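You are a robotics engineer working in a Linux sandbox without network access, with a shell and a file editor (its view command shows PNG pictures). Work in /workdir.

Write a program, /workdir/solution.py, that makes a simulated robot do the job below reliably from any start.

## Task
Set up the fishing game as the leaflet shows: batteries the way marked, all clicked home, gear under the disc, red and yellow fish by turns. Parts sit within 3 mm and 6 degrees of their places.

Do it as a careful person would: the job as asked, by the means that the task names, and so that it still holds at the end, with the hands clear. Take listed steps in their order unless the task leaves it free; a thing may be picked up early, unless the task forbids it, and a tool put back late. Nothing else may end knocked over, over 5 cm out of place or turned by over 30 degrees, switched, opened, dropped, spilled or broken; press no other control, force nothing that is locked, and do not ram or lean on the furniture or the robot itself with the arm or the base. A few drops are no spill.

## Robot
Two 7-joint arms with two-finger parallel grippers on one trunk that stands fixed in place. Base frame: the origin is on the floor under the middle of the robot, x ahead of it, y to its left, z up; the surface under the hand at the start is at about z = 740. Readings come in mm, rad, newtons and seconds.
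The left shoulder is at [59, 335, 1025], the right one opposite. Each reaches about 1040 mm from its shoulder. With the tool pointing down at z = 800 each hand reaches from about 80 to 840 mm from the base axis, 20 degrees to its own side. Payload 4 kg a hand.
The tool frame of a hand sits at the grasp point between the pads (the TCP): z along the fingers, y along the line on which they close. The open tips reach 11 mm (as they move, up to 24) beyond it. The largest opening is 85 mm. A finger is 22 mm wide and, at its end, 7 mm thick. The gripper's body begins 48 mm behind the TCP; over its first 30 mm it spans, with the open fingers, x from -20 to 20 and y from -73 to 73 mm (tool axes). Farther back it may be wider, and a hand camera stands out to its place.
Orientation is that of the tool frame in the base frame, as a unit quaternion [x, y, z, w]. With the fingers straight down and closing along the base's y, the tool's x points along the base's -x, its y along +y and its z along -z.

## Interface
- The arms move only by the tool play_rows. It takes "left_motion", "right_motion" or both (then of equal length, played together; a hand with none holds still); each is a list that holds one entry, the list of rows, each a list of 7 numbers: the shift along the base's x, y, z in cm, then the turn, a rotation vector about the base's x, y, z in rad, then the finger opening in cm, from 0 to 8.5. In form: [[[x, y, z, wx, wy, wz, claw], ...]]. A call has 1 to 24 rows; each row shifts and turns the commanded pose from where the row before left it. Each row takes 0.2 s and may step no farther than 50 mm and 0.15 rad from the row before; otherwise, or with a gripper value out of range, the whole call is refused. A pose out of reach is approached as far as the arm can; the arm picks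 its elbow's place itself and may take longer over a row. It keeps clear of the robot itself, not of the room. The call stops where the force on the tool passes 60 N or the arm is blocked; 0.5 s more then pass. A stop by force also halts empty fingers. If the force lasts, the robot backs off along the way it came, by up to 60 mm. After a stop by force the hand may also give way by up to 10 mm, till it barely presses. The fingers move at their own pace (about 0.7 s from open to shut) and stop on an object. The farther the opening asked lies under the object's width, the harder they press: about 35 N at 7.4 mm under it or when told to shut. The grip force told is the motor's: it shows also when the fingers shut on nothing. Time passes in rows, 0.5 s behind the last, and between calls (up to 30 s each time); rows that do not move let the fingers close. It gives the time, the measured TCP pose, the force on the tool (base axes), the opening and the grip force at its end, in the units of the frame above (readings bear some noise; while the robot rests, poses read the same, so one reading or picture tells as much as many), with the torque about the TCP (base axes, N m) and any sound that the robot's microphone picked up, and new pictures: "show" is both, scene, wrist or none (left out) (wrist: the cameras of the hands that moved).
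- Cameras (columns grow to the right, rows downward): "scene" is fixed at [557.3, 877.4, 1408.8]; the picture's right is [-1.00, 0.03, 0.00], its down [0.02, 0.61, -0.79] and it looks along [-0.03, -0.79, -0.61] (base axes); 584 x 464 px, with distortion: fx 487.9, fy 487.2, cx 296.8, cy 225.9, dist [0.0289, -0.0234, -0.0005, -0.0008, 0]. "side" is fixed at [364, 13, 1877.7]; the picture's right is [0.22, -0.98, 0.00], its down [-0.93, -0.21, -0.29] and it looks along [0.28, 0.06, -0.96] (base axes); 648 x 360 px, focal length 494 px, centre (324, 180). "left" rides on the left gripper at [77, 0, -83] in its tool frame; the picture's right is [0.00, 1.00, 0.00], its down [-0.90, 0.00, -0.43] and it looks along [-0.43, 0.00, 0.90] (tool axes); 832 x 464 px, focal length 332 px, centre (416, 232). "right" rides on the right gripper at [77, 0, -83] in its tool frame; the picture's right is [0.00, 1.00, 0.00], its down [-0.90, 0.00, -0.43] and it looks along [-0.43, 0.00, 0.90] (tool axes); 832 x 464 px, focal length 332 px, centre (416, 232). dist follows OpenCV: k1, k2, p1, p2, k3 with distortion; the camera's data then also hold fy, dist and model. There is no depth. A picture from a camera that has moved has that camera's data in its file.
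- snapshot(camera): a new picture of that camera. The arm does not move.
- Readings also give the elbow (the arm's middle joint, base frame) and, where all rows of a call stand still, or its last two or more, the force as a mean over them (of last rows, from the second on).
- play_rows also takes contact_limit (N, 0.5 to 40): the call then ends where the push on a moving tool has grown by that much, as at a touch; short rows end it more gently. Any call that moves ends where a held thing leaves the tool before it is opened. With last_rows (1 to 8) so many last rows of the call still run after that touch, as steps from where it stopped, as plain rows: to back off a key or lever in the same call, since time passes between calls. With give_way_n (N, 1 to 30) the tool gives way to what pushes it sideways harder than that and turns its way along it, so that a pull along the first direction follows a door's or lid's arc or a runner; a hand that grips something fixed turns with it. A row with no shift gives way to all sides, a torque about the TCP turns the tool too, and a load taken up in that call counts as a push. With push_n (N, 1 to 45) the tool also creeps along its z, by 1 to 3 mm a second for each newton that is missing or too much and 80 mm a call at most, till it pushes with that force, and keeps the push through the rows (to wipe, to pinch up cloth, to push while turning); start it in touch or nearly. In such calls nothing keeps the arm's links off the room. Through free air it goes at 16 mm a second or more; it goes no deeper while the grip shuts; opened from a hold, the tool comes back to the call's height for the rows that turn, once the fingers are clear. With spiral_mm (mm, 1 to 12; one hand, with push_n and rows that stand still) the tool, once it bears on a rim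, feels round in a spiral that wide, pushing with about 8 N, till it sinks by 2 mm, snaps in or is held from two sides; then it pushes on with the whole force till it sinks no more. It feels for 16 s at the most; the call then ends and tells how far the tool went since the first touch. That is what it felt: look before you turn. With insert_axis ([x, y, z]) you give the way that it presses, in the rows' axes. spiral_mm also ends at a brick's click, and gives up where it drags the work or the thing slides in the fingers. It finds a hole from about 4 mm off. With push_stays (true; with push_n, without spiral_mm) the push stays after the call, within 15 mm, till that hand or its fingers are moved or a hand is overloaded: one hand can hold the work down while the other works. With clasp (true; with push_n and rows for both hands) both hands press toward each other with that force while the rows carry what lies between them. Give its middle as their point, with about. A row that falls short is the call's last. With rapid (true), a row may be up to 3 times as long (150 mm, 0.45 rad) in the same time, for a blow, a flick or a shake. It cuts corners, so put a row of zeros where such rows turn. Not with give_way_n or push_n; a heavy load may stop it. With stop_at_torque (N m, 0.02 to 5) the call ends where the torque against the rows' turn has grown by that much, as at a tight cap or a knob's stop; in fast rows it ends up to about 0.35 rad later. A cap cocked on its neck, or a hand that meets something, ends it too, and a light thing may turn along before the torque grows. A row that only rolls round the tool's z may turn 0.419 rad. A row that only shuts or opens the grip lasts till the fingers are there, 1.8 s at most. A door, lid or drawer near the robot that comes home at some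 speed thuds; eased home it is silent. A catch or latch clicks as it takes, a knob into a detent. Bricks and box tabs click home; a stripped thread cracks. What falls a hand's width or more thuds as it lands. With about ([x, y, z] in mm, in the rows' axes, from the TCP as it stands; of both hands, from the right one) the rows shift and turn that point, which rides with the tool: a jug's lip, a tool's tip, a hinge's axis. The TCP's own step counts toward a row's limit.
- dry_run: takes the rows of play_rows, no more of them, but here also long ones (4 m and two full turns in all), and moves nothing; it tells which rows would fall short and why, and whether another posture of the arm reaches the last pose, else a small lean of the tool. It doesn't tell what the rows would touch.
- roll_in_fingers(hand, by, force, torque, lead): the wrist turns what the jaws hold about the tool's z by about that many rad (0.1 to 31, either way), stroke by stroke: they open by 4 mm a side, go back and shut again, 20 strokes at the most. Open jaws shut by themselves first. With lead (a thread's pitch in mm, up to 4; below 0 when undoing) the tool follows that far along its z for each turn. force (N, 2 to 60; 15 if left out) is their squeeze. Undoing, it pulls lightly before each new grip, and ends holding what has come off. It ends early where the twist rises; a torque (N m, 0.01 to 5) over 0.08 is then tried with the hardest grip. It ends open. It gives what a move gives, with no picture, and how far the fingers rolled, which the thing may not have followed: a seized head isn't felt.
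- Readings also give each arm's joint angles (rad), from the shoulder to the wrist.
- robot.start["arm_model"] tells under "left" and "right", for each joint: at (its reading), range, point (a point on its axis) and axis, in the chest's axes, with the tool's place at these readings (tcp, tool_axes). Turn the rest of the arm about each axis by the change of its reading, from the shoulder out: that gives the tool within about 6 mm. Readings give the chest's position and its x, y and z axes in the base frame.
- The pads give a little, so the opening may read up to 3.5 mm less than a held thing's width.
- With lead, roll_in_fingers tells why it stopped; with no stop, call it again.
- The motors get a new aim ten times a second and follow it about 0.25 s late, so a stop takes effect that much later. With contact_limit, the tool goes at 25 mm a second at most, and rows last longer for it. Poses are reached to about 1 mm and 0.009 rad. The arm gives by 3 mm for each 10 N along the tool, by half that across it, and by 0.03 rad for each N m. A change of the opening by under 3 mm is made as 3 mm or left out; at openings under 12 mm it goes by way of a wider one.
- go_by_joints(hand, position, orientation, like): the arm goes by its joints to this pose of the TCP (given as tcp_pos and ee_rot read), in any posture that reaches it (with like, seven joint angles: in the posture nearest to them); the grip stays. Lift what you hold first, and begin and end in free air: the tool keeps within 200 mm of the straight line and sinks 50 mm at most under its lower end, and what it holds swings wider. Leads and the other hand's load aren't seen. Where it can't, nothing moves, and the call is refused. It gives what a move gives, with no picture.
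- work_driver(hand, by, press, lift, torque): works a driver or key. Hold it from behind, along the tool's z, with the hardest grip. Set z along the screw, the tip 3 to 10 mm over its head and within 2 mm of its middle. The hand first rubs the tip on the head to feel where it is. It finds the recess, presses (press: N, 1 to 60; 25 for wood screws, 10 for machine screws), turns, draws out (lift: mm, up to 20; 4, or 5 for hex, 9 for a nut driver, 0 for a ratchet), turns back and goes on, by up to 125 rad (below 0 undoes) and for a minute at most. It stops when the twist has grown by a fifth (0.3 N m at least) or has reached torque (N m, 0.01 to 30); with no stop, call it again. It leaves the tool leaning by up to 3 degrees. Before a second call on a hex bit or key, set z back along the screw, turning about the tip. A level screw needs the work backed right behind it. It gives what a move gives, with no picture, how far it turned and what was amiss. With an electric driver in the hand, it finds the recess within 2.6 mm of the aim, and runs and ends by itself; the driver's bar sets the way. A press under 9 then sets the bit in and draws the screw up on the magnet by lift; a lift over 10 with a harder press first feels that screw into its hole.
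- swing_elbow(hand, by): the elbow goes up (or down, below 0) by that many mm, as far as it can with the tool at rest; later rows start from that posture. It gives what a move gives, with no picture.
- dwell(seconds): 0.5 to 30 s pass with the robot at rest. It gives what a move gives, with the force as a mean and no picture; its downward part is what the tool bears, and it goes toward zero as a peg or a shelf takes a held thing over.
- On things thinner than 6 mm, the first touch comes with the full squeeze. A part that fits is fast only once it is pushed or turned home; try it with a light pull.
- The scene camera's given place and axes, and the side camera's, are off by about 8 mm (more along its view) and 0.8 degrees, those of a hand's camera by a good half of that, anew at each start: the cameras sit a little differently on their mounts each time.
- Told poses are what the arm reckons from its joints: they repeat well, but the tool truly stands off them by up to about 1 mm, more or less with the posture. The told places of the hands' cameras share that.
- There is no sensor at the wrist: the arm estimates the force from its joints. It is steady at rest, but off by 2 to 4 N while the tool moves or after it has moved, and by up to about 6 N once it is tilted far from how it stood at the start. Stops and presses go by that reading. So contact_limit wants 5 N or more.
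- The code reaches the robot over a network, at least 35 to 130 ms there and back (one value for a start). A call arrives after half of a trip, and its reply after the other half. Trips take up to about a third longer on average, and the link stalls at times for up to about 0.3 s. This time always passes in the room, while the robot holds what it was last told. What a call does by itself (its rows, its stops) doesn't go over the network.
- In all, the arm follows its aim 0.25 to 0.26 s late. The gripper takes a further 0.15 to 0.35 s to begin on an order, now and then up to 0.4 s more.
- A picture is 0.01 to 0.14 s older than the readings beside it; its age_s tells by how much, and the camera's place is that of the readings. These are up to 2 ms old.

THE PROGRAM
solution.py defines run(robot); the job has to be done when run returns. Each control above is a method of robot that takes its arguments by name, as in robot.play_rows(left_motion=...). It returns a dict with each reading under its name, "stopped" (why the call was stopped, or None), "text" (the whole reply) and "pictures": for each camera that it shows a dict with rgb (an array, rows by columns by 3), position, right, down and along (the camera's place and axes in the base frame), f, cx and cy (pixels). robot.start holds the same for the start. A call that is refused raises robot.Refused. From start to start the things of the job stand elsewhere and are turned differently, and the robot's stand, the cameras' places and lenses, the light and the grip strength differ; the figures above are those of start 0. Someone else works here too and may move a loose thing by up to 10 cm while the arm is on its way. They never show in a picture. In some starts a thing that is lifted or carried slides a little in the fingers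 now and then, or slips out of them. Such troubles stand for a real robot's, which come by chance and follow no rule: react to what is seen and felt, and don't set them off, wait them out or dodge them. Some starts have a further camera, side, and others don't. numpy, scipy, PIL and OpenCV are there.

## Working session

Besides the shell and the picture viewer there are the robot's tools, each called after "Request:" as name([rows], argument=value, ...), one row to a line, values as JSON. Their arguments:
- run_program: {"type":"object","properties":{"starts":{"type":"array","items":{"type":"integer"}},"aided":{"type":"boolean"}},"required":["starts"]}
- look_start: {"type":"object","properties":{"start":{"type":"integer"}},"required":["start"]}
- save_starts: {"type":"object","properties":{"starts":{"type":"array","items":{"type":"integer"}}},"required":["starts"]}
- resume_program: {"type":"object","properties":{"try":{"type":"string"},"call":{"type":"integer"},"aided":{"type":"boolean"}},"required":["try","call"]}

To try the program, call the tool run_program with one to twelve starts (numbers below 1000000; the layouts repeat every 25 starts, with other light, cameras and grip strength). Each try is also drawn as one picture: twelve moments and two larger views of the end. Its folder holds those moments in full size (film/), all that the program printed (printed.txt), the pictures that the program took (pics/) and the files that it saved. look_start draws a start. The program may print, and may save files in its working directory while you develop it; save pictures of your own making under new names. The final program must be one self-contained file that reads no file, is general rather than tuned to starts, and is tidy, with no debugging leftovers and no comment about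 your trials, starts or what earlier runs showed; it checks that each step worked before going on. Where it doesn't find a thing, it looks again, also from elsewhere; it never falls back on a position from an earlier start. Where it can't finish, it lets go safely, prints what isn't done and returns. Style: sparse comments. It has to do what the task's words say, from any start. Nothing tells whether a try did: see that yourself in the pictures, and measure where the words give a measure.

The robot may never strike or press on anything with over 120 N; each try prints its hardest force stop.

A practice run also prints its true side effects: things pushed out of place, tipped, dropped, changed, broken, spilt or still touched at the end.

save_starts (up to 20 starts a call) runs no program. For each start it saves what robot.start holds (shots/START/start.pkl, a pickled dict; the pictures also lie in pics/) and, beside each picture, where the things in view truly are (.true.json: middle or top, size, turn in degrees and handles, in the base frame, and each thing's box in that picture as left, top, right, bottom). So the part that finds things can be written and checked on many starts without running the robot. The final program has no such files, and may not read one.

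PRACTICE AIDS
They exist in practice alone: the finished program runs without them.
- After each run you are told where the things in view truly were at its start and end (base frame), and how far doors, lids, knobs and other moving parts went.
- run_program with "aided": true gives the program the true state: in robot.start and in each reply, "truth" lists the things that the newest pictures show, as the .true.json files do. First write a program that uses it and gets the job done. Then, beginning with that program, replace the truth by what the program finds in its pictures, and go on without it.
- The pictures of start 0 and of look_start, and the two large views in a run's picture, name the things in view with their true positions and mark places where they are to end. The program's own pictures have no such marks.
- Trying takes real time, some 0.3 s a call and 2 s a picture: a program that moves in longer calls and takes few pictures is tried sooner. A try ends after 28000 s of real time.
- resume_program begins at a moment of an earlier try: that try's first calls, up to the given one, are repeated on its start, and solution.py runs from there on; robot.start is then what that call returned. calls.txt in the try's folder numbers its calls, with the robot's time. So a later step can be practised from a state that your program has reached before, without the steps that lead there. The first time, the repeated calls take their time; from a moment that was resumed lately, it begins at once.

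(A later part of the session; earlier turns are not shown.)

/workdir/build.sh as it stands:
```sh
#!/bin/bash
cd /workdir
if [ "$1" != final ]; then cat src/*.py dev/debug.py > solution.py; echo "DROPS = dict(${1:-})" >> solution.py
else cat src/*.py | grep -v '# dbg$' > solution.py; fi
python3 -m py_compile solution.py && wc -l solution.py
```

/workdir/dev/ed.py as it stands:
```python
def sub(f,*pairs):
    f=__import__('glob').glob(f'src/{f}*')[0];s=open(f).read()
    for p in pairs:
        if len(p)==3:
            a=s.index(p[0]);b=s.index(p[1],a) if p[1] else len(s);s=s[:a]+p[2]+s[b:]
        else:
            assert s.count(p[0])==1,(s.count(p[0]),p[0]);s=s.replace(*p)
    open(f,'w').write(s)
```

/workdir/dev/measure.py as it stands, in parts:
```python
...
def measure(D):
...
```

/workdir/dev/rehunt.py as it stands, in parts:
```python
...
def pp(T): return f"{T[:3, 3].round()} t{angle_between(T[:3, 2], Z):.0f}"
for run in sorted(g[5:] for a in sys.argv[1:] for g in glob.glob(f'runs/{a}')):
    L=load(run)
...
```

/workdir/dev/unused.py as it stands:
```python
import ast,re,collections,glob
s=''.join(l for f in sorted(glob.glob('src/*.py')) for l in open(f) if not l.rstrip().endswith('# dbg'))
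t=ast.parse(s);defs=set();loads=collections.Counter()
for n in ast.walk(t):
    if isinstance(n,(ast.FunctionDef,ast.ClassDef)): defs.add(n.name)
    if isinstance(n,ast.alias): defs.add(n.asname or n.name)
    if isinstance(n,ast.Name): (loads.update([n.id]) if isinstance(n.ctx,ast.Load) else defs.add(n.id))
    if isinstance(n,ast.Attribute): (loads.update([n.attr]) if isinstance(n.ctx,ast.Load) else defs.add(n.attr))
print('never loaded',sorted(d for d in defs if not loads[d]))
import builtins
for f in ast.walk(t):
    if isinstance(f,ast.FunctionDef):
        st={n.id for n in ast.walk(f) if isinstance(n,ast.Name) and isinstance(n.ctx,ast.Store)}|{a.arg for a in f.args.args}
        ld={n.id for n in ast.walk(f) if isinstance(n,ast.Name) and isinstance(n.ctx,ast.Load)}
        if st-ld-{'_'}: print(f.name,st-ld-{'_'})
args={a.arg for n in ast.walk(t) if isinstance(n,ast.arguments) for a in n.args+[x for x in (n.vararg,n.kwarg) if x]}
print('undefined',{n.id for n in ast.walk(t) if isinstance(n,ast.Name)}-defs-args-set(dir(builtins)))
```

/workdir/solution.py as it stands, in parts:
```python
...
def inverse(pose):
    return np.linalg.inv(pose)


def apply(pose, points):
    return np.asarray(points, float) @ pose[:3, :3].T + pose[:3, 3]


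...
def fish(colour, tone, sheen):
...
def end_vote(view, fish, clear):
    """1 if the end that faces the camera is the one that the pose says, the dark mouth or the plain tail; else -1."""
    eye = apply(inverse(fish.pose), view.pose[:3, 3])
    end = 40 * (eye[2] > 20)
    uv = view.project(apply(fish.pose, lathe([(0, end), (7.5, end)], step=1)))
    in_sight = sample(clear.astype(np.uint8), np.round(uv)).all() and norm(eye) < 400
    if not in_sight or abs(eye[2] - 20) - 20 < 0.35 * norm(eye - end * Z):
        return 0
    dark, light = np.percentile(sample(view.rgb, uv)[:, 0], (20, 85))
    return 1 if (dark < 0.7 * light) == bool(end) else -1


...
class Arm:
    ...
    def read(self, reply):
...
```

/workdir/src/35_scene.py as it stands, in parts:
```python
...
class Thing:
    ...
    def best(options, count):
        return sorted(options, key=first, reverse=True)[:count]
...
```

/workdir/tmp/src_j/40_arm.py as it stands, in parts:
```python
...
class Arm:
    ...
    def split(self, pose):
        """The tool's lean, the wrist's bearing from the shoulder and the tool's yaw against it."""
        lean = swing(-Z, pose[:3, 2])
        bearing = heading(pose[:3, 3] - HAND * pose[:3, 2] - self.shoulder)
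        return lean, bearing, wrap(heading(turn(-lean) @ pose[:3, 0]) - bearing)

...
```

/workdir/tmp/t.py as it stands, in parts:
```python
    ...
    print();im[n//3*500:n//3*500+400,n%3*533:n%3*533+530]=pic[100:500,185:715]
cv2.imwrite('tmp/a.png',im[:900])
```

```bash
cd /workdir && grep -v "held\|lined" runs/036_start710/out.txt | cut -c1-250 | head -50
```

```text
0s p1 c0 DONE battery cpu 0
0s p1 c0 DONE battery cpu 0
0s p1 c0 DONE cover cpu 0
0s p1 c0 DONE gear cpu 0
0s p1 c0 DONE disc cpu 0
0s p1 c0 DONE hub cap cpu 0
0s p1 c0 DONE red fish cpu 0
0s p1 c0 DONE red fish cpu 0
0s p1 c0 DONE red fish cpu 0
0s p1 c0 DONE yellow fish cpu 0
0s p1 c0   plan yellow fish 0.3 (0.1s) left w 24 [555.4 -96.1 817. ] yaw 143 tilt 0 -> seat [555.5 -95.6 817. ] yaw 143 tilt 0 | thing [555.4 -96.1 774.9] yaw -7 tilt 0 TRUE d[ 0.4 -0.1 -0.1] yaw 68.0 tilt 180
901s p2 c2   plan yellow fish 18.4 (3.3s) left w 24 [ 544.1 -105.1  816.5] yaw -141 tilt 60 -> TABLE [484.4  45.4 764.9] yaw -135 tilt 32 | thing [554.8 -96.6 814.7] yaw 174 tilt 0 TRUE d[-0.2 -0.6 -0.3] yaw 68.0 tilt 180
910s p3 c5   plan yellow fish 18.0 (3.4s) left w 24 [ 544.3 -104.8  816.7] yaw -141 tilt 60 -> TABLE [484.4  45.4 764.9] yaw -135 tilt 32 | thing [554.9 -96.2 814.9] yaw 174 tilt 0 TRUE d[-0.1 -0.2 -0.1] yaw 68.0 tilt 180
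924s p5 c10  took w 24.1
933s p7 c14    scene -rod[ 531. -272.  820.] -rod[ 551. -323.  820.]
941s p8 c19  put yellow fish short 1.7 TRUE d[-0.5 -0.4  0. ] yaw 135.0 tilt 90
941s p8 c19   plan yellow fish 7.0 (1.5s) left w 24 [460.6  20.8 769.9] yaw -135 tilt 40 -> TABLE [482.   40.8 773.2] yaw -140 tilt 48 | thing [483.7  43.7 751.3] yaw -133 tilt 88 TRUE d[-0.5 -0.4  0. ] yaw 135.0 tilt 90
949s p9 c22    scene -rod[ 531. -270.  820.] -rod[ 550. -320.  820.]
949s p9 c22   plan yellow fish 6.7 (0.9s) left w 24 [459.   21.9 769.8] yaw -138 tilt 40 -> TABLE [482.   40.8 773.2] yaw -140 tilt 48 | thing [483.1  43.8 751.3] yaw -136 tilt 88 TRUE d[-1.7  0.3  0. ] yaw 135.0 tilt 90
958s p11 c27  took w 24.1
966s p13 c31    scene -rod[ 531. -272.  820.] -rod[ 551. -323.  820.]
975s p14 c36  put yellow fish short 1.1 TRUE d[-0.4 -0.7 -0.1] yaw -174.0 tilt 0
975s p14 c36   plan yellow fish 0.6 (0.2s) left w 24 [468.6  29.3 781.9] yaw -142 tilt 0 -> seat [554.9 -96.1 817.1] yaw 23 tilt 0 | thing [468.6  29.3 739.9] yaw -172 tilt 0 TRUE d[-0.4 -0.7 -0.1] yaw -174.0 tilt 0
981s p15 c39    scene -rod[ 531. -270.  820.] -rod[ 551. -323.  820.]
981s p15 c39   plan yellow fish 0.2 (0.1s) left w 24 [469.   29.5 782.1] yaw -142 tilt 0 -> seat [554.5 -95.4 817. ] yaw 24 tilt 0 | thing [469.   29.5 740. ] yaw -172 tilt 0 TRUE d[-0.  -0.5  0. ] yaw -174.0 tilt 0
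990s p17 c44  took w 24.1
1012s p20 c53  put yellow fish short -0.5 TRUE d[ 0.1  0.2 -0.2] yaw -9.0 tilt 0
1012s p20 c53  in_place True yellow fish [1, 0]
1012s p20 c53 DONE yellow fish cpu 20
1012s p20 c53   plan yellow fish 11.6 (2.8s) left w 24 [713.8 297.1 770.2] yaw 140 tilt 0 -> TABLE [501.1  62.1 770.3] yaw -135 tilt 0 | thing [695.3 312.4 751.3] yaw -40 tilt 88 TRUE d[3.7 2.6 0. ] yaw -117.0 tilt 90
1023s p21 c56   plan yellow fish 8.5 (0.9s) left w 24 [698.4 302.2 771.1] yaw -30 tilt 30 -> TABLE [512.6  71.3 770.2] yaw 40 tilt 58 | thing [723.9 287.3 751.3] yaw 150 tilt 88 TRUE d[-0.3  0.4  0. ] yaw -117.0 tilt 90
1034s p22 c62   plan yellow fish 8.2 (0.8s) left w 24 [698.9 301.9 771. ] yaw -27 tilt 30 -> TABLE [566.8  75.5 770.2] yaw 60 tilt 58 | thing [724.3 286.8 751.3] yaw 152 tilt 88 TRUE d[-0.4 -1.   0. ] yaw -117.0 tilt 90
1044s p24 c67  took w 24.5
1070s p27 c80  put yellow fish short 1.0 TRUE d[ 0.1  0.  -0. ] yaw -77.0 tilt 0
1070s p27 c80   plan yellow fish 0.6 (0.1s) right w 24 [558.1  60.  782. ] yaw -113 tilt 0 -> seat [ 630.8 -151.5  817.1] yaw -21 tilt 0 | thing [558.1  60.  740. ] yaw -98 tilt 0 TRUE d[ 0.1  0.  -0. ] yaw -77.0 tilt 0
1086s p28 c85   plan yellow fish 0.4 (0.1s) right w 24 [558.1  59.2 782. ] yaw -106 tilt 0 -> seat [ 630.2 -151.5  816.9] yaw -142 tilt 0 | thing [558.1  59.2 740. ] yaw 29 tilt 0 TRUE d[ 0.1 -0.8 -0. ] yaw -77.0 tilt 0
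1090s p29 c87   plan yellow fish 0.3 (0.1s) right w 24 [558.5  59.8 782.1] yaw -106 tilt 0 -> seat [ 630.1 -151.1  817.1] yaw -157 tilt 0 | thing [558.5  59.8 740. ] yaw 44 tilt 0 TRUE d[ 0.5 -0.2  0. ] yaw -77.0 tilt 0
1098s p31 c92  took w 24.1
1116s p34 c100  put yellow fish short -1.1 TRUE d[ 0.1  0.6 -0. ] yaw -127.0 tilt 0
1116s p34 c100  in_place True yellow fish [1, 0]
1116s p34 c100 DONE yellow fish cpu 11
1121s p35 c102  in_place True red fish [1, 0]
1121s p35 c102  in_place True red fish [1, 0]
1121s p35 c102  in_place True red fish [1, 0]
1121s p35 c102  in_place True yellow fish [1, 0]
1121s p35 c102  in_place True yellow fish [1, 0]
1121s p35 c102  in_place True yellow fish [1, 0]
1130s p36 c106  in_place True red fish [1, 0]
1137s p37 c109  in_place True red fish [0, 0, 1, 0]
1137s p37 c109  in_place True red fish [1, 0]
```

```bash
cd /workdir && export OMP_NUM_THREADS=1 && cat > tmp/e.py <<'EOF'
exec(open('dev/ed.py').read())
sub('35',('''    """1 if the end that faces''','''
    eye = apply(inverse(fish.pose)''','''    """Tells a fish's dark mouth from its plain tail: 1 if that bears the pose out, -1 if not, 0 if neither shows."""'''))
EOF
python3 tmp/e.py && ./build.sh final && python3 dev/unused.py; grep -n "dbg\|DROPS\|pickle\|open(" solution.py; awk 'length > 120 {print FILENAME": "FNR}' solution.py; cp solution.py tmp/final_037.py; cp -r src tmp/src_k; cat dev/measure.py
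```

```text
2070 solution.py
never loaded ['_', '__init__', '__post_init__', 'run']
depth {'self'}
cells {'self'}
spots {'self'}
undefined {'refusal', 'problem', 'trouble'}
import numpy as np
# base x y yaw | disc x y yaw | 6 fish (r,y,r,y,r,y) x y | 2 rods x y yaw | cover x y yaw | cap x y | gear x y yaw | 2 batteries x y yaw
def R(a): a=np.radians(a);return np.array([[np.cos(a),-np.sin(a)],[np.sin(a),np.cos(a)]])
w=lambda a,p:(a+p/2)%p-p/2
def measure(D):
  for line in D.strip().split('\n'):
    n,*g=line.split('|');b,d,f,r,c,cap,gear,bat=[np.array(x.split(),float) for x in g]
    L=lambda p:R(-b[2])@(p[:2]-b[:2])+(42,0);N=np.linalg.norm
    e=dict(disc=N(L(d)),cap=N(L(cap)),cover=N(L(c)-(132,0)));ang=[w(c[2]-b[2],180),w(d[2]-b[2],60)]
    P=[R(w(d[2]-b[2],60)+60*k)@(54,0) for k in range(6)];F=[N(L(p)-P,axis=1) for p in f.reshape(6,2)];k=[x.argmin() for x in F]
    e['fish']=max(x.min() for x in F)
    e['rod']=max(N(abs(L(p[:2]+R(p[2])@(0,2.5)))-(146,64)) for p in r.reshape(2,3))
    if len(gear): e['gear']=N(L(gear)-(58,0));ang.append(w(gear[2]-b[2],90))
    if len(bat): e['bat']=max(N(abs(L(p))-(132,15)) for p in bat.reshape(-1,3));ang+=[w(p[2]-b[2],360) for p in bat.reshape(-1,3)]
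    print(n,{a:round(float(v),1) for a,v in e.items()},'deg',max(np.abs(ang)),'by turns',sorted(k[::2])==[0,2,4] and sorted(k[1::2])==[1,3,5])
```

Request:
run_program(starts=[3000,3001,3002,3003,3004,3005,3006,3007,3008,3009,3010,3011])

```text
start 3000: the program ran to its end; ended at 782 s after 346 calls; force stops 0; side effects: none; picture: runs/037_start3000/film.png
truly, at the start (base frame, mm): fishing game base middle [660.0, 32.0, 776.0], turned -1.0 degrees; drive gear middle [548.0, -182.0, 745.0], turned 152.0 degrees; pond disc middle [531.0, 251.0, 760.0], turned -56.0 degrees; red toy fish middle [705.0, 252.0, 760.0], turned -62.0 degrees; yellow toy fish middle [750.0, 196.0, 760.0], turned -113.0 degrees; red toy fish middle [691.0, 395.0, 760.0], turned -59.0 degrees; yellow toy fish middle [539.0, 475.0, 760.0], turned -135.0 degrees; red toy fish middle [748.0, 367.0, 760.0], turned 152.0 degrees; yellow toy fish middle [848.0, 415.0, 760.0], turned 150.0 degrees; toy fishing rod middle [715.0, -208.0, 820.0], turned -88.0 degrees; toy fishing rod middle [716.0, -264.0, 820.0], turned -88.0 degrees; round battery middle [739.0, -425.0, 753.0], turned 21.0 degrees; round battery middle [717.0, -345.0, 753.0], turned -37.0 degrees; battery cover middle [803.0, -195.0, 758.0], turned 108.0 degrees; hub cap middle [894.0, -238.0, 749.0], turned -29.0 degrees; parts holder middle [664.0, -238.0, 760.0], turned -88.0 degrees
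truly, at the end (base frame, mm): fishing game base middle [660.0, 32.0, 776.0], turned -1.0 degrees; drive gear middle [677.0, 31.0, 765.0], turned -180.0 degrees; pond disc middle [618.0, 33.0, 783.0], turned -61.0 degrees; red toy fish middle [593.0, 80.0, 795.0], turned 1.0 degrees; yellow toy fish middle [564.0, 34.0, 795.0], turned 0.0 degrees; red toy fish middle [671.0, 32.0, 795.0], turned -2.0 degrees; yellow toy fish middle [646.0, 80.0, 795.0], turned -56.0 degrees; red toy fish middle [590.0, -14.0, 795.0], turned -5.0 degrees; yellow toy fish middle [645.0, -15.0, 795.0], turned 149.0 degrees; toy fishing rod middle [765.0, -37.0, 830.0], turned 25.0 degrees; toy fishing rod middle [767.0, 91.0, 830.0], turned 12.0 degrees; round battery middle [751.0, 45.0, 773.0], turned -2.0 degrees; round battery middle [750.0, 15.0, 773.0], turned -1.0 degrees; battery cover middle [750.0, 30.0, 786.0], turned -1.0 degrees; hub cap middle [618.0, 33.0, 814.0], turned -31.0 degrees; parts holder middle [664.0, -237.0, 760.0], turned -88.0 degrees

start 3001: the program ran to its end; ended at 1066 s after 475 calls; force stops 0; side effects: none; picture: runs/037_start3001/film.png
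truly, at the start (base frame, mm): fishing game base middle [425.0, -30.0, 776.0], turned 4.0 degrees; drive gear middle [779.0, -278.0, 745.0], turned 59.0 degrees; pond disc middle [498.0, 216.0, 760.0], turned -18.0 degrees; red toy fish middle [728.0, 116.0, 760.0], turned 31.0 degrees; yellow toy fish middle [724.0, 200.0, 760.0], turned -73.0 degrees; red toy fish middle [799.0, 157.0, 760.0], turned -180.0 degrees; yellow toy fish middle [592.0, 365.0, 760.0], turned 138.0 degrees; red toy fish middle [564.0, 455.0, 760.0], turned 88.0 degrees; yellow toy fish middle [696.0, 297.0, 760.0], turned -164.0 degrees; toy fishing rod middle [579.0, -243.0, 820.0], turned -124.0 degrees; toy fishing rod middle [547.0, -289.0, 820.0], turned -124.0 degrees; round battery middle [714.0, -66.0, 753.0], turned -11.0 degrees; round battery middle [775.0, -173.0, 753.0], turned -87.0 degrees; battery cover middle [854.0, -407.0, 758.0], turned 171.0 degrees; hub cap middle [589.0, -391.0, 749.0], turned -54.0 degrees; parts holder middle [520.0, -237.0, 760.0], turned -124.0 degrees
truly, at the end (base frame, mm): fishing game base middle [425.0, -30.0, 776.0], turned 4.0 degrees; drive gear middle [440.0, -30.0, 765.0], turned 94.0 degrees; pond disc middle [383.0, -33.0, 783.0], turned 5.0 degrees; red toy fish middle [436.0, -29.0, 795.0], turned 8.0 degrees; yellow toy fish middle [414.0, -78.0, 795.0], turned 3.0 degrees; red toy fish middle [352.0, 11.0, 795.0], turned 7.0 degrees; yellow toy fish middle [405.0, 15.0, 795.0], turned 10.0 degrees; red toy fish middle [360.0, -82.0, 795.0], turned 8.0 degrees; yellow toy fish middle [329.0, -39.0, 795.0], turned -3.0 degrees; toy fishing rod middle [533.0, -89.0, 830.0], turned 5.0 degrees; toy fishing rod middle [524.0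, 38.0, 830.0], turned -3.0 degrees; round battery middle [513.0, -9.0, 773.0], turned 4.0 degrees; round battery middle [515.0, -39.0, 773.0], turned 5.0 degrees; battery cover middle [514.0, -24.0, 786.0], turned -176.0 degrees; hub cap middle [383.0, -34.0, 814.0], turned -47.0 degrees; parts holder middle [520.0, -237.0, 760.0], turned -124.0 degrees
Trying again: the battery is not between the fingers.
Trying again: the red fish has slipped out of the fingers.
Trying again: the red fish has slipped out of the fingers.
Trying again: the red fish has slipped out of the fingers.
Trying again: the yellow fish has slipped out of the fingers.

start 3002: the program ran to its end; ended at 822 s after 367 calls; force stops 0; side effects: none; picture: runs/037_start3002/film.png
truly, at the start (base frame, mm): fishing game base middle [528.0, -94.0, 776.0], turned -90.0 degrees; drive gear middle [699.0, -411.0, 745.0], turned 161.0 degrees; pond disc middle [574.0, 152.0, 760.0], turned 88.0 degrees; red toy fish middle [782.0, -181.0, 760.0], turned -39.0 degrees; yellow toy fish middle [830.0, 141.0, 760.0], turned -78.0 degrees; red toy fish middle [722.0, 60.0, 760.0], turned -51.0 degrees; yellow toy fish middle [483.0, 265.0, 760.0], turned 7.0 degrees; red toy fish middle [575.0, 350.0, 760.0], turned -119.0 degrees; yellow toy fish middle [747.0, 139.0, 760.0], turned -58.0 degrees; toy fishing rod middle [682.0, -274.0, 820.0], turned -89.0 degrees; toy fishing rod middle [683.0, -330.0, 820.0], turned -89.0 degrees; round battery middle [629.0, -462.0, 753.0], turned 162.0 degrees; round battery middle [692.0, -199.0, 753.0], turned 60.0 degrees; battery cover middle [342.0, -305.0, 758.0], turned -89.0 degrees; hub cap middle [484.0, -320.0, 749.0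], turned -177.0 degrees; parts holder middle [631.0, -304.0, 760.0], turned -89.0 degrees
truly, at the end (base frame, mm): fishing game base middle [528.0, -94.0, 776.0], turned -90.0 degrees; drive gear middle [528.0, -110.0, 765.0], turned 180.0 degrees; pond disc middle [528.0, -52.0, 783.0], turned -31.0 degrees; red toy fish middle [482.0, -25.0, 795.0], turned -92.0 degrees; yellow toy fish middle [529.0, 2.0, 795.0], turned -91.0 degrees; red toy fish middle [575.0, -26.0, 795.0], turned -86.0 degrees; yellow toy fish middle [575.0, -79.0, 795.0], turned -90.0 degrees; red toy fish middle [528.0, -105.0, 795.0], turned 22.0 degrees; yellow toy fish middle [482.0, -79.0, 795.0], turned -91.0 degrees; toy fishing rod middle [461.0, -197.0, 830.0], turned -103.0 degrees; toy fishing rod middle [589.0, -197.0, 830.0], turned -93.0 degrees; round battery middle [543.0, -184.0, 773.0], turned -90.0 degrees; round battery middle [513.0, -184.0, 773.0], turned -90.0 degrees; battery cover middle [528.0, -184.0, 786.0], turned -90.0 degrees; hub cap middle [528.0, -52.0, 814.0], turned -172.0 degrees; parts holder middle [631.0, -304.0, 760.0], turned -89.0 degrees
Trying again: the disc has slipped out of the fingers.
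Trying again: the yellow fish has slipped out of the fingers.

start 3003: the program ran to its end; ended at 769 s after 332 calls; force stops 0; side effects: none; picture: runs/037_start3003/film.png
truly, at the start (base frame, mm): fishing game base middle [465.0, -192.0, 776.0], turned 14.0 degrees; drive gear middle [662.0, -123.0, 745.0], turned 75.0 degrees; pond disc middle [404.0, 84.0, 760.0], turned -156.0 degrees; red toy fish middle [777.0, -76.0, 760.0], turned 116.0 degrees; yellow toy fish middle [719.0, 29.0, 760.0], turned -134.0 degrees; red toy fish middle [787.0, 176.0, 760.0], turned 96.0 degrees; yellow toy fish middle [433.0, 234.0, 760.0], turned -54.0 degrees; red toy fish middle [506.0, 241.0, 760.0], turned -47.0 degrees; yellow toy fish middle [721.0, 259.0, 760.0], turned -48.0 degrees; toy fishing rod middle [665.0, -374.0, 820.0], turned -85.0 degrees; toy fishing rod middle [670.0, -430.0, 820.0], turned -85.0 degrees; round battery middle [727.0, -253.0, 753.0], turned -26.0 degrees; round battery middle [650.0, -12.0, 753.0], turned -52.0 degrees; battery cover middle [677.0, -514.0, 758.0], turned -95.0 degrees; hub cap middle [901.0, -389.0, 749.0], turned 128.0 degrees; parts holder middle [616.0, -406.0, 760.0], turned -85.0 degrees
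truly, at the end (base frame, mm): fishing game base middle [465.0, -192.0, 776.0], turned 14.0 degrees; drive gear middle [481.0, -188.0, 765.0], turned 105.0 degrees; pond disc middle [425.0, -202.0, 783.0], turned -167.0 degrees; red toy fish middle [388.0, -163.0, 795.0], turned 23.0 degrees; yellow toy fish middle [462.0, -242.0, 795.0], turned -142.0 degrees; red toy fish middle [409.0, -254.0, 795.0], turned -54.0 degrees; yellow toy fish middle [373.0, -215.0, 795.0], turned 14.0 degrees; red toy fish middle [477.0, -191.0, 795.0], turned 24.0 degrees; yellow toy fish middle [440.0, -151.0, 795.0], turned 15.0 degrees; toy fishing rod middle [582.0, -231.0, 830.0], turned 9.0 degrees; toy fishing rod middle [551.0, -107.0, 830.0], turned 8.0 degrees; round battery middle [549.0, -155.0, 773.0], turned 15.0 degrees; round battery middle [556.0, -184.0, 773.0], turned 14.0 degrees; battery cover middle [553.0, -170.0, 786.0], turned 14.0 degrees; hub cap middle [425.0, -202.0, 814.0], turned 48.0 degrees; parts holder middle [616.0, -406.0, 760.0], turned -85.0 degrees
Trying again: no hand can get at the red fish.

start 3004: the program ran to its end; ended at 801 s after 348 calls; force stops 0; side effects: none; picture: runs/037_start3004/film.png
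truly, at the start (base frame, mm): fishing game base middle [502.0, -81.0, 776.0], turned 7.0 degrees; drive gear middle [645.0, -387.0, 745.0], turned -136.0 degrees; pond disc middle [463.0, 170.0, 760.0], turned -100.0 degrees; red toy fish middle [792.0, -45.0, 760.0], turned -91.0 degrees; yellow toy fish middle [715.0, 78.0, 760.0], turned -21.0 degrees; red toy fish middle [651.0, 268.0, 760.0], turned 109.0 degrees; yellow toy fish middle [458.0, 310.0, 760.0], turned -170.0 degrees; red toy fish middle [705.0, 295.0, 760.0], turned -85.0 degrees; yellow toy fish middle [657.0, 390.0, 760.0], turned 118.0 degrees; toy fishing rod middle [640.0, -246.0, 820.0], turned -90.0 degrees; toy fishing rod middle [640.0, -302.0, 820.0], turned -90.0 degrees; round battery middle [465.0, -269.0, 753.0], turned -74.0 degrees; round battery middle [614.0, -483.0, 753.0], turned -16.0 degrees; battery cover middle [536.0, -518.0, 758.0], turned -1.0 degrees; hub cap middle [706.0, -340.0, 749.0], turned -92.0 degrees; parts holder middle [589.0, -274.0, 760.0], turned -90.0 degrees
truly, at the end (base frame, mm): fishing game base middle [503.0, -81.0, 776.0], turned 7.0 degrees; pond disc middle [461.0, -85.0, 783.0], turned -114.0 degrees; red toy fish middle [440.0, -134.0, 795.0], turned 9.0 degrees; yellow toy fish middle [493.0, -129.0, 795.0], turned 23.0 degrees; red toy fish middle [514.0, -80.0, 795.0], turned 6.0 degrees; yellow toy fish middle [408.0, -91.0, 795.0], turned 0.0 degrees; red toy fish middle [429.0, -42.0, 795.0], turned 8.0 degrees; yellow toy fish middle [483.0, -36.0, 795.0], turned 9.0 degrees; toy fishing rod middle [613.0, -136.0, 830.0], turned -2.0 degrees; toy fishing rod middle [599.0, -7.0, 830.0], turned -1.0 degrees; round battery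 middle [594.0, -85.0, 773.0], turned 7.0 degrees; battery cover middle [592.0, -71.0, 786.0], turned 7.0 degrees; hub cap middle [461.0, -86.0, 814.0], turned -33.0 degrees; parts holder middle [589.0, -274.0, 760.0], turned -90.0 degrees; machine lid middle [555.0, 865.0, 756.0], turned -90.0 degrees
Trying again: the hub cap has slipped out of the fingers.

start 3005: the program ran to its end; ended at 682 s after 297 calls; force stops 0; side effects: none; picture: runs/037_start3005/film.png
truly, at the start (base frame, mm): fishing game base middle [622.0, -79.0, 776.0], turned -87.0 degrees; drive gear middle [455.0, -88.0, 745.0], turned 43.0 degrees; pond disc middle [499.0, 209.0, 760.0], turned -71.0 degrees; red toy fish middle [765.0, 113.0, 760.0], turned -147.0 degrees; yellow toy fish middle [714.0, 163.0, 760.0], turned -83.0 degrees; red toy fish middle [673.0, 216.0, 760.0], turned -82.0 degrees; yellow toy fish middle [516.0, 400.0, 760.0], turned -16.0 degrees; red toy fish middle [608.0, 363.0, 760.0], turned -99.0 degrees; yellow toy fish middle [765.0, 310.0, 760.0], turned 174.0 degrees; toy fishing rod middle [671.0, -267.0, 820.0], turned -90.0 degrees; toy fishing rod middle [672.0, -323.0, 820.0], turned -90.0 degrees; round battery middle [460.0, -27.0, 753.0], turned -95.0 degrees; round battery middle [784.0, -320.0, 753.0], turned 26.0 degrees; battery cover middle [553.0, -410.0, 758.0], turned 123.0 degrees; hub cap middle [749.0, -486.0, 749.0], turned 6.0 degrees; parts holder middle [620.0, -295.0, 760.0], turned -90.0 degrees
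truly, at the end (base frame, mm): fishing game base middle [622.0, -79.0, 776.0], turned -87.0 degrees; drive gear middle [623.0, -95.0, 765.0], turned 3.0 degrees; pond disc middle [620.0, -37.0, 783.0], turned -86.0 degrees; red toy fish middle [573.0, -13.0, 795.0], turned -95.0 degrees; yellow toy fish middle [668.0, -62.0, 795.0], turned -79.0 degrees; red toy fish middle [665.0, -7.0, 795.0], turned -81.0 degrees; yellow toy fish middle [617.0, 17.0, 795.0], turned -88.0 degrees; red toy fish middle [624.0, -91.0, 795.0], turned -86.0 degrees; yellow toy fish middle [576.0, -67.0, 795.0], turned -82.0 degrees; toy fishing rod middle [562.0, -186.0, 830.0], turned -93.0 degrees; toy fishing rod middle [689.0, -179.0, 830.0], turned -90.0 degrees; round battery middle [642.0, -168.0, 773.0], turned -86.0 degrees; round battery middle [612.0, -169.0, 773.0], turned -87.0 degrees; battery cover middle [627.0, -169.0, 786.0], turned 93.0 degrees; hub cap middle [620.0, -37.0, 814.0], turned -10.0 degrees; parts holder middle [620.0, -295.0, 760.0], turned -90.0 degrees

start 3006: the program ran to its end; ended at 697 s after 300 calls; force stops 0; side effects: none; picture: runs/037_start3006/film.png
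truly, at the start (base frame, mm): fishing game base middle [541.0, 12.0, 776.0], turned 171.0 degrees; drive gear middle [697.0, -363.0, 745.0], turned -2.0 degrees; pond disc middle [585.0, 305.0, 760.0], turned -73.0 degrees; red toy fish middle [759.0, 192.0, 760.0], turned -107.0 degrees; yellow toy fish middle [722.0, 262.0, 760.0], turned 98.0 degrees; red toy fish middle [828.0, 269.0, 760.0], turned 112.0 degrees; yellow toy fish middle [327.0, 280.0, 760.0], turned -65.0 degrees; red toy fish middle [579.0, 485.0, 760.0], turned 174.0 degrees; yellow toy fish middle [723.0, 395.0, 760.0], turned -55.0 degrees; toy fishing rod middle [579.0, -211.0, 820.0], turned -117.0 degrees; toy fishing rod middle [553.0, -261.0, 820.0], turned -117.0 degrees; round battery middle [818.0, -299.0, 753.0], turned 168.0 degrees; round battery middle [752.0, -382.0, 753.0], turned -99.0 degrees; battery cover middle [714.0, -235.0, 758.0], turned 180.0 degrees; hub cap middle [609.0, -334.0, 749.0], turned 63.0 degrees; parts holder middle [520.0, -213.0, 760.0], turned -117.0 degrees
truly, at the end (base frame, mm): fishing game base middle [542.0, 12.0, 776.0], turned 171.0 degrees; drive gear middle [526.0, 15.0, 765.0], turned -10.0 degrees; pond disc middle [583.0, 5.0, 783.0], turned -71.0 degrees; red toy fish middle [601.0, -46.0, 795.0], turned 169.0 degrees; yellow toy fish middle [548.0, -36.0, 795.0], turned 170.0 degrees; red toy fish middle [618.0, 45.0, 795.0], turned 169.0 degrees; yellow toy fish middle [566.0, 55.0, 795.0], turned 173.0 degrees; red toy fish middle [530.0, 15.0, 795.0], turned -136.0 degrees; yellow toy fish middle [636.0, -6.0, 795.0], turned 167.0 degrees; toy fishing rod middle [450.0, 95.0, 830.0], turned 177.0 degrees; toy fishing rod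 middle [429.0, -32.0, 830.0], turned 166.0 degrees; round battery middle [455.0, 42.0, 773.0], turned 171.0 degrees; round battery middle [450.0, 12.0, 773.0], turned 171.0 degrees; battery cover middle [453.0, 27.0, 786.0], turned 171.0 degrees; hub cap middle [583.0, 6.0, 814.0], turned 15.0 degrees; parts holder middle [520.0, -212.0, 760.0], turned -117.0 degrees

start 3007: the program ran to its end; ended at 744 s after 314 calls; force stops 0; side effects: none; picture: runs/037_start3007/film.png
truly, at the start (base frame, mm): fishing game base middle [632.0, 19.0, 776.0], turned 90.0 degrees; drive gear middle [540.0, -332.0, 745.0], turned 146.0 degrees; pond disc middle [498.0, 322.0, 760.0], turned -103.0 degrees; red toy fish middle [753.0, 235.0, 760.0], turned 51.0 degrees; yellow toy fish middle [675.0, 190.0, 760.0], turned 93.0 degrees; red toy fish middle [771.0, 387.0, 760.0], turned 57.0 degrees; yellow toy fish middle [530.0, 502.0, 760.0], turned -172.0 degrees; red toy fish middle [576.0, 525.0, 760.0], turned 96.0 degrees; yellow toy fish middle [572.0, 458.0, 760.0], turned 93.0 degrees; toy fishing rod middle [695.0, -203.0, 820.0], turned -111.0 degrees; toy fishing rod middle [674.0, -255.0, 820.0], turned -111.0 degrees; round battery middle [488.0, 28.0, 753.0], turned 159.0 degrees; round battery middle [639.0, -398.0, 753.0], turned 53.0 degrees; battery cover middle [429.0, -69.0, 758.0], turned -50.0 degrees; hub cap middle [460.0, -168.0, 749.0], turned 113.0 degrees; parts holder middle [637.0, -210.0, 760.0], turned -111.0 degrees
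truly, at the end (base frame, mm): fishing game base middle [632.0, 19.0, 776.0], turned 90.0 degrees; drive gear middle [632.0, 35.0, 765.0], turned 180.0 degrees; pond disc middle [632.0, -23.0, 783.0], turned -90.0 degrees; red toy fish middle [586.0, -50.0, 795.0], turned 88.0 degrees; yellow toy fish middle [586.0, 3.0, 795.0], turned 86.0 degrees; red toy fish middle [679.0, -51.0, 795.0], turned 89.0 degrees; yellow toy fish middle [632.0, -78.0, 795.0], turned 104.0 degrees; red toy fish middle [633.0, 30.0, 795.0], turned 88.0 degrees; yellow toy fish middle [679.0, 3.0, 795.0], turned 92.0 degrees; toy fishing rod middle [693.0, 124.0, 830.0], turned -103.0 degrees; toy fishing rod middle [571.0, 122.0, 830.0], turned 81.0 degrees; round battery middle [617.0, 109.0, 773.0], turned 91.0 degrees; round battery middle [647.0, 109.0, 773.0], turned 91.0 degrees; battery cover middle [632.0, 109.0, 786.0], turned -90.0 degrees; hub cap middle [632.0, -23.0, 814.0], turned 104.0 degrees; parts holder middle [636.0, -210.0, 760.0], turned -111.0 degrees

start 3008: the program ran to its end; ended at 735 s after 308 calls; force stops 0; side effects: none; picture: runs/037_start3008/film.png
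truly, at the start (base frame, mm): fishing game base middle [451.0, -150.0, 776.0], turned -1.0 degrees; drive gear middle [699.0, -354.0, 745.0], turned -152.0 degrees; pond disc middle [507.0, 83.0, 760.0], turned -146.0 degrees; red toy fish middle [722.0, -57.0, 760.0], turned -4.0 degrees; yellow toy fish middle [726.0, 140.0, 760.0], turned -174.0 degrees; red toy fish middle [708.0, 15.0, 760.0], turned -129.0 degrees; yellow toy fish middle [519.0, 279.0, 760.0], turned 26.0 degrees; red toy fish middle [647.0, 313.0, 760.0], turned 11.0 degrees; yellow toy fish middle [704.0, 217.0, 760.0], turned -52.0 degrees; toy fishing rod middle [528.0, -320.0, 820.0], turned -80.0 degrees; toy fishing rod middle [538.0, -375.0, 820.0], turned -80.0 degrees; round battery middle [650.0, -266.0, 753.0], turned -56.0 degrees; round battery middle [675.0, -192.0, 753.0], turned 135.0 degrees; battery cover middle [458.0, -555.0, 758.0], turned 76.0 degrees; hub cap middle [662.0, -550.0, 749.0], turned 111.0 degrees; parts holder middle [482.0, -357.0, 760.0], turned -80.0 degrees
truly, at the end (base frame, mm): fishing game base middle [451.0, -150.0, 776.0], turned -1.0 degrees; drive gear middle [467.0, -150.0, 765.0], turned 178.0 degrees; pond disc middle [409.0, -149.0, 783.0], turned -120.0 degrees; red toy fish middle [383.0, -102.0, 795.0], turned 2.0 degrees; yellow toy fish middle [437.0, -196.0, 795.0], turned -2.0 degrees; red toy fish middle [382.0, -196.0, 795.0], turned 0.0 degrees; yellow toy fish middle [437.0, -103.0, 795.0], turned 6.0 degrees; red toy fish middle [464.0, -149.0, 795.0], turned -1.0 degrees; yellow toy fish middle [355.0, -149.0, 795.0], turned 9.0 degrees; toy fishing rod middle [554.0, -217.0, 830.0], turned 3.0 degrees; toy fishing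 rod middle [555.0, -89.0, 830.0], turned -6.0 degrees; round battery middle [541.0, -136.0, 773.0], turned 0.0 degrees; battery cover middle [541.0, -151.0, 786.0], turned 0.0 degrees; hub cap middle [409.0, -149.0, 814.0], turned 103.0 degrees; parts holder middle [482.0, -357.0, 760.0], turned -80.0 degrees

start 3009: the program ran to its end; ended at 642 s after 287 calls; force stops 0; side effects: none; picture: runs/037_start3009/film.png
truly, at the start (base frame, mm): fishing game base middle [526.0, -37.0, 776.0], turned -13.0 degrees; drive gear middle [744.0, -287.0, 745.0], turned -142.0 degrees; pond disc middle [545.0, 223.0, 760.0], turned -19.0 degrees; red toy fish middle [819.0, 134.0, 760.0], turned 35.0 degrees; yellow toy fish middle [679.0, 211.0, 760.0], turned -60.0 degrees; red toy fish middle [739.0, 221.0, 760.0], turned 76.0 degrees; yellow toy fish middle [679.0, 342.0, 760.0], turned 35.0 degrees; red toy fish middle [535.0, 511.0, 760.0], turned -165.0 degrees; yellow toy fish middle [797.0, 493.0, 760.0], turned -164.0 degrees; toy fishing rod middle [654.0, -238.0, 820.0], turned -99.0 degrees; toy fishing rod middle [645.0, -293.0, 820.0], turned -99.0 degrees; round battery middle [401.0, -221.0, 753.0], turned 121.0 degrees; round battery middle [748.0, -177.0, 753.0], turned 33.0 degrees; battery cover middle [540.0, -380.0, 758.0], turned -10.0 degrees; hub cap middle [812.0, -13.0, 749.0], turned 173.0 degrees; parts holder middle [599.0, -257.0, 760.0], turned -99.0 degrees
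truly, at the end (base frame, mm): fishing game base middle [526.0, -37.0, 776.0], turned -13.0 degrees; drive gear middle [542.0, -41.0, 765.0], turned -103.0 degrees; pond disc middle [485.0, -27.0, 783.0], turned -13.0 degrees; red toy fish middle [449.0, -68.0, 795.0], turned -10.0 degrees; yellow toy fish middle [522.0, 12.0, 795.0], turned -15.0 degrees; red toy fish middle [539.0, -40.0, 795.0], turned -12.0 degrees; yellow toy fish middle [434.0, -16.0, 795.0], turned -11.0 degrees; red toy fish middle [470.0, 23.0, 795.0], turned -29.0 degrees; yellow toy fish middle [502.0, -80.0, 795.0], turned -19.0 degrees; toy fishing rod middle [612.0, -126.0, 830.0], turned -24.0 degrees; toy fishing rod middle [641.0, -1.0, 830.0], turned -21.0 degrees; round battery middle [617.0, -43.0, 773.0], turned -13.0 degrees; round battery middle [611.0, -72.0, 773.0], turned -13.0 degrees; battery cover middle [614.0, -58.0, 786.0], turned -13.0 degrees; hub cap middle [485.0, -28.0, 814.0], turned -140.0 degrees; parts holder middle [599.0, -257.0, 760.0], turned -100.0 degrees

start 3010: the program ran to its end; ended at 716 s after 301 calls; force stops 0; side effects: none; picture: runs/037_start3010/film.png
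truly, at the start (base frame, mm): fishing game base middle [651.0, -107.0, 776.0], turned -7.0 degrees; drive gear middle [736.0, -447.0, 745.0], turned 74.0 degrees; pond disc middle [432.0, 169.0, 760.0], turned 146.0 degrees; red toy fish middle [725.0, 48.0, 760.0], turned -77.0 degrees; yellow toy fish middle [605.0, 185.0, 760.0], turned -91.0 degrees; red toy fish middle [750.0, 222.0, 760.0], turned -129.0 degrees; yellow toy fish middle [467.0, 370.0, 760.0], turned 145.0 degrees; red toy fish middle [552.0, 371.0, 760.0], turned 160.0 degrees; yellow toy fish middle [787.0, 305.0, 760.0], turned 175.0 degrees; toy fishing rod middle [531.0, -262.0, 820.0], turned -70.0 degrees; toy fishing rod middle [550.0, -315.0, 820.0], turned -70.0 degrees; round battery middle [450.0, -356.0, 763.0], turned 18.0 degrees; round battery middle [642.0, -284.0, 753.0], turned -90.0 degrees; battery cover middle [822.0, -434.0, 758.0], turned -148.0 degrees; hub cap middle [778.0, -299.0, 749.0], turned -15.0 degrees; parts holder middle [492.0, -306.0, 760.0], turned -70.0 degrees
truly, at the end (base frame, mm): fishing game base middle [651.0, -107.0, 776.0], turned -7.0 degrees; drive gear middle [667.0, -109.0, 765.0], turned 85.0 degrees; pond disc middle [609.0, -102.0, 783.0], turned 174.0 degrees; red toy fish middle [588.0, -53.0, 795.0], turned -12.0 degrees; yellow toy fish middle [556.0, -97.0, 795.0], turned -18.0 degrees; red toy fish middle [577.0, -146.0, 795.0], turned -6.0 degrees; yellow toy fish middle [631.0, -152.0, 795.0], turned -12.0 degrees; red toy fish middle [663.0, -108.0, 795.0], turned -7.0 degrees; yellow toy fish middle [641.0, -59.0, 795.0], turned -177.0 degrees; toy fishing rod middle [761.0, -58.0, 830.0], turned -25.0 degrees; toy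 fishing rod middle [747.0, -185.0, 830.0], turned -1.0 degrees; round battery middle [739.0, -132.0, 773.0], turned -6.0 degrees; round battery middle [742.0, -103.0, 773.0], turned -7.0 degrees; battery cover middle [740.0, -118.0, 786.0], turned 173.0 degrees; hub cap middle [609.0, -103.0, 814.0], turned -7.0 degrees; parts holder middle [492.0, -306.0, 760.0], turned -70.0 degrees

start 3011: the program ran to its end; ended at 808 s after 348 calls; force stops 0; side effects: none; picture: runs/037_start3011/film.png
truly, at the start (base frame, mm): fishing game base middle [594.0, -54.0, 776.0], turned 18.0 degrees; drive gear middle [500.0, -327.0, 745.0], turned 139.0 degrees; pond disc middle [539.0, 192.0, 760.0], turned -89.0 degrees; red toy fish middle [700.0, 119.0, 760.0], turned 143.0 degrees; yellow toy fish middle [688.0, 223.0, 760.0], turned 108.0 degrees; red toy fish middle [676.0, 335.0, 760.0], turned 44.0 degrees; yellow toy fish middle [479.0, 321.0, 760.0], turned 152.0 degrees; red toy fish middle [602.0, 384.0, 760.0], turned -68.0 degrees; yellow toy fish middle [750.0, 339.0, 760.0], turned -99.0 degrees; toy fishing rod middle [669.0, -244.0, 820.0], turned -91.0 degrees; toy fishing rod middle [668.0, -300.0, 820.0], turned -91.0 degrees; round battery middle [442.0, -243.0, 753.0], turned -172.0 degrees; round battery middle [708.0, -363.0, 753.0], turned -106.0 degrees; battery cover middle [530.0, -418.0, 758.0], turned 71.0 degrees; hub cap middle [646.0, -429.0, 749.0], turned 30.0 degrees; parts holder middle [617.0, -271.0, 760.0], turned -91.0 degrees
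truly, at the end (base frame, mm): fishing game base middle [594.0, -54.0, 776.0], turned 18.0 degrees; drive gear middle [609.0, -49.0, 765.0], turned 108.0 degrees; pond disc middle [554.0, -67.0, 783.0], turned -101.0 degrees; red toy fish middle [543.0, -121.0, 795.0], turned 22.0 degrees; yellow toy fish middle [565.0, -14.0, 795.0], turned 22.0 degrees; red toy fish middle [604.0, -50.0, 795.0], turned 18.0 degrees; yellow toy fish middle [503.0, -86.0, 795.0], turned 18.0 degrees; red toy fish middle [513.0, -33.0, 795.0], turned 10.0 degrees; yellow toy fish middle [596.0, -104.0, 795.0], turned 28.0 degrees; toy fishing rod middle [674.0, 36.0, 830.0], turned 18.0 degrees; toy fishing rod middle [715.0, -85.0, 830.0], turned 49.0 degrees; round battery middle [675.0, -12.0, 773.0], turned 18.0 degrees; round battery middle [684.0, -40.0, 773.0], turned 18.0 degrees; battery cover middle [679.0, -26.0, 786.0], turned 18.0 degrees; hub cap middle [554.0, -68.0, 814.0], turned 14.0 degrees; parts holder middle [616.0, -272.0, 760.0], turned -91.0 degrees
The hub cap does not sit in its place.
```

```bash
cd /workdir && cat > tmp/m37.py <<'EOF'
exec(open('dev/measure.py').read())
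measure('''
3000|660 32 -1|618 33 -61|593 80 564 34 671 32 646 80 590 -14 645 -15|765 -37 25 767 91 12|750 30 -1|618 33|677 31 -180|751 45 -2 750 15 -1
3001|425 -30 4|383 -33 5|436 -29 414 -78 352 11 405 15 360 -82 329 -39|533 -89 5 524 38 -3|514 -24 -176|383 -34|440 -30 94|513 -9 4 515 -39 5
3002|528 -94 -90|528 -52 -31|482 -25 529 2 575 -26 575 -79 528 -105 482 -79|461 -197 -103 589 -197 -93|528 -184 -90|528 -52|528 -110 180|543 -184 -90 513 -184 -90
3003|465 -192 14|425 -202 -167|388 -163 462 -242 409 -254 373 -215 477 -191 440 -151|582 -231 9 551 -107 8|553 -170 14|425 -202|481 -188 105|549 -155 15 556 -184 14
3004|503 -81 7|461 -85 -114|440 -134 493 -129 514 -80 408 -91 429 -42 483 -36|613 -136 -2 599 -7 -1|592 -71 7|461 -86||594 -85 7
3005|622 -79 -87|620 -37 -86|573 -13 668 -62 665 -7 617 17 624 -91 576 -67|562 -186 -93 689 -179 -90|627 -169 93|620 -37|623 -95 3|642 -168 -86 612 -169 -87
3006|542 12 171|583 5 -71|601 -46 548 -36 618 45 566 55 530 15 636 -6|450 95 177 429 -32 166|453 27 171|583 6|526 15 -10|455 42 171 450 12 171
3007|632 19 90|632 -23 -90|586 -50 586 3 679 -51 632 -78 633 30 679 3|693 124 -103 571 122 81|632 109 -90|632 -23|632 35 180|617 109 91 647 109 91
3008|451 -150 -1|409 -149 -120|383 -102 437 -196 382 -196 437 -103 464 -149 355 -149|554 -217 3 555 -89 -6|541 -151 0|409 -149|467 -150 178|541 -136 0
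3009|526 -37 -13|485 -27 -13|449 -68 522 12 539 -40 434 -16 470 23 502 -80|612 -126 -24 641 -1 -21|614 -58 -13|485 -28|542 -41 -103|617 -43 -13 611 -72 -13
3010|651 -107 -7|609 -102 174|588 -53 556 -97 577 -146 631 -152 663 -108 641 -59|761 -58 -25 747 -185 -1|740 -118 173|609 -103|667 -109 85|739 -132 -6 742 -103 -7
3011|594 -54 18|554 -67 -101|543 -121 565 -14 604 -50 503 -86 513 -33 596 -104|674 36 18 715 -85 49|679 -26 18|554 -68|609 -49 108|675 -12 18 684 -40 18
''')
EOF
python3 tmp/m37.py; ls runs/037_start3001 runs/037_start3001/film; ls runs/037_start3001/pics | tail -8
```

```text
3000 {'disc': 0.3, 'cap': 0.3, 'cover': 0.4, 'fish': 1.2, 'rod': 1.6, 'gear': 1.2, 'bat': 0.9} deg 1.0 by turns True
3001 {'disc': 0.1, 'cap': 1.1, 'cover': 0.8, 'fish': 1.4, 'rod': 0.6, 'gear': 1.5, 'bat': 0.9} deg 1.0 by turns True
3002 {'disc': 0.0, 'cap': 0.0, 'cover': 0.0, 'fish': 1.5, 'rod': 1.0, 'gear': 0.0, 'bat': 0.0} deg 1.0 by turns True
3003 {'disc': 0.8, 'cap': 0.8, 'cover': 0.7, 'fish': 1.5, 'rod': 0.5, 'gear': 0.5, 'bat': 0.8} deg 1.0 by turns True
3004 {'disc': 1.2, 'cap': 0.3, 'cover': 1.0, 'fish': 1.6, 'rod': 1.9, 'bat': 0.2} deg 1.0 by turns True
3005 {'disc': 0.2, 'cap': 0.2, 'cover': 0.3, 'fish': 1.8, 'rod': 1.0, 'gear': 0.2, 'bat': 0.7} deg 1.0 by turns True
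3006 {'disc': 0.6, 'cap': 0.7, 'cover': 0.9, 'fish': 1.5, 'rod': 1.2, 'gear': 0.5, 'bat': 1.2} deg 2.0 by turns True
3007 {'disc': 0.0, 'cap': 0.0, 'cover': 0.0, 'fish': 1.4, 'rod': 0.8, 'gear': 0.0, 'bat': 0.0} deg 1.0 by turns True
3008 {'disc': 0.3, 'cap': 0.3, 'cover': 0.6, 'fish': 1.1, 'rod': 1.6, 'gear': 0.3, 'bat': 0.6} deg 1.0 by turns True
3009 {'disc': 0.6, 'cap': 0.5, 'cover': 0.8, 'fish': 1.7, 'rod': 1.0, 'gear': 0.6, 'bat': 0.7} deg 0.0 by turns True
3010 {'disc': 0.3, 'cap': 1.2, 'cover': 0.3, 'fish': 0.9, 'rod': 0.9, 'gear': 0.1, 'bat': 1.0} deg 2.0 by turns True
3011 {'disc': 0.1, 'cap': 1.0, 'cover': 0.6, 'fish': 2.0, 'rod': 0.8, 'gear': 0.2, 'bat': 0.5} deg 1.0 by turns True
runs/037_start3001:
calls.txt
film
film.png
pics
printed.txt
solution.py

runs/037_start3001/film:
00_0s.png
01_41s.png
02_90s.png
03_128s.png
04_185s.png
05_258s.png
06_356s.png
07_492s.png
08_679s.png
09_795s.png
10_931s.png
11_1066s.png
524_right.json
524_right.png
527_right.json
527_right.png
528_right.json
528_right.png
529_right.json
529_right.png
```

```bash
cd /workdir && cat > dev/ends.py <<'EOF'
# ends.py 'NNN*' ..: the last hand picture of each run, cut out round the pond
import sys, glob, cv2, numpy as np
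ims = []
for run in sorted(g for a in sys.argv[1:] for g in glob.glob(f'runs/{a}')):
    fs = sorted(glob.glob(run + '/pics/*.png'), key=lambda f: int(f.split('/')[-1].split('_')[0]))[-3:]; best = None
    for f in fs:
        im = cv2.imread(f); h = cv2.cvtColor(im, cv2.COLOR_BGR2HSV)
        m = cv2.morphologyEx(cv2.inRange(h, (80, 80, 30), (125, 255, 255)), cv2.MORPH_CLOSE, np.ones((15, 15), np.uint8))
        n, _, st, c = cv2.connectedComponentsWithStats(m)
        if n > 1:
            k = 1 + st[1:, 4].argmax()
            if best is None or st[k, 4] > best[0]: best = st[k, 4], im, st[k]
    _, im, (x, y, w, h, _) = best; s = int(max(w, h) * 1.1)
    c = cv2.resize(cv2.getRectSubPix(im, (s, s), (x + w / 2, y + h / 2)), (330, 330), interpolation=cv2.INTER_CUBIC)
    cv2.putText(c, run.split('start')[1], (4, 18), 0, 0.6, (255, 255, 255), 2); ims.append(c)
n = 4 if len(ims) <= 12 else 6
while len(ims) % n: ims.append(ims[0] * 0)
cv2.imwrite('tmp/a.png', np.vstack([np.hstack(ims[i:i + n]) for i in range(0, len(ims), n)]))
EOF
python3 dev/ends.py '037*'
```

```text
(no output)
```

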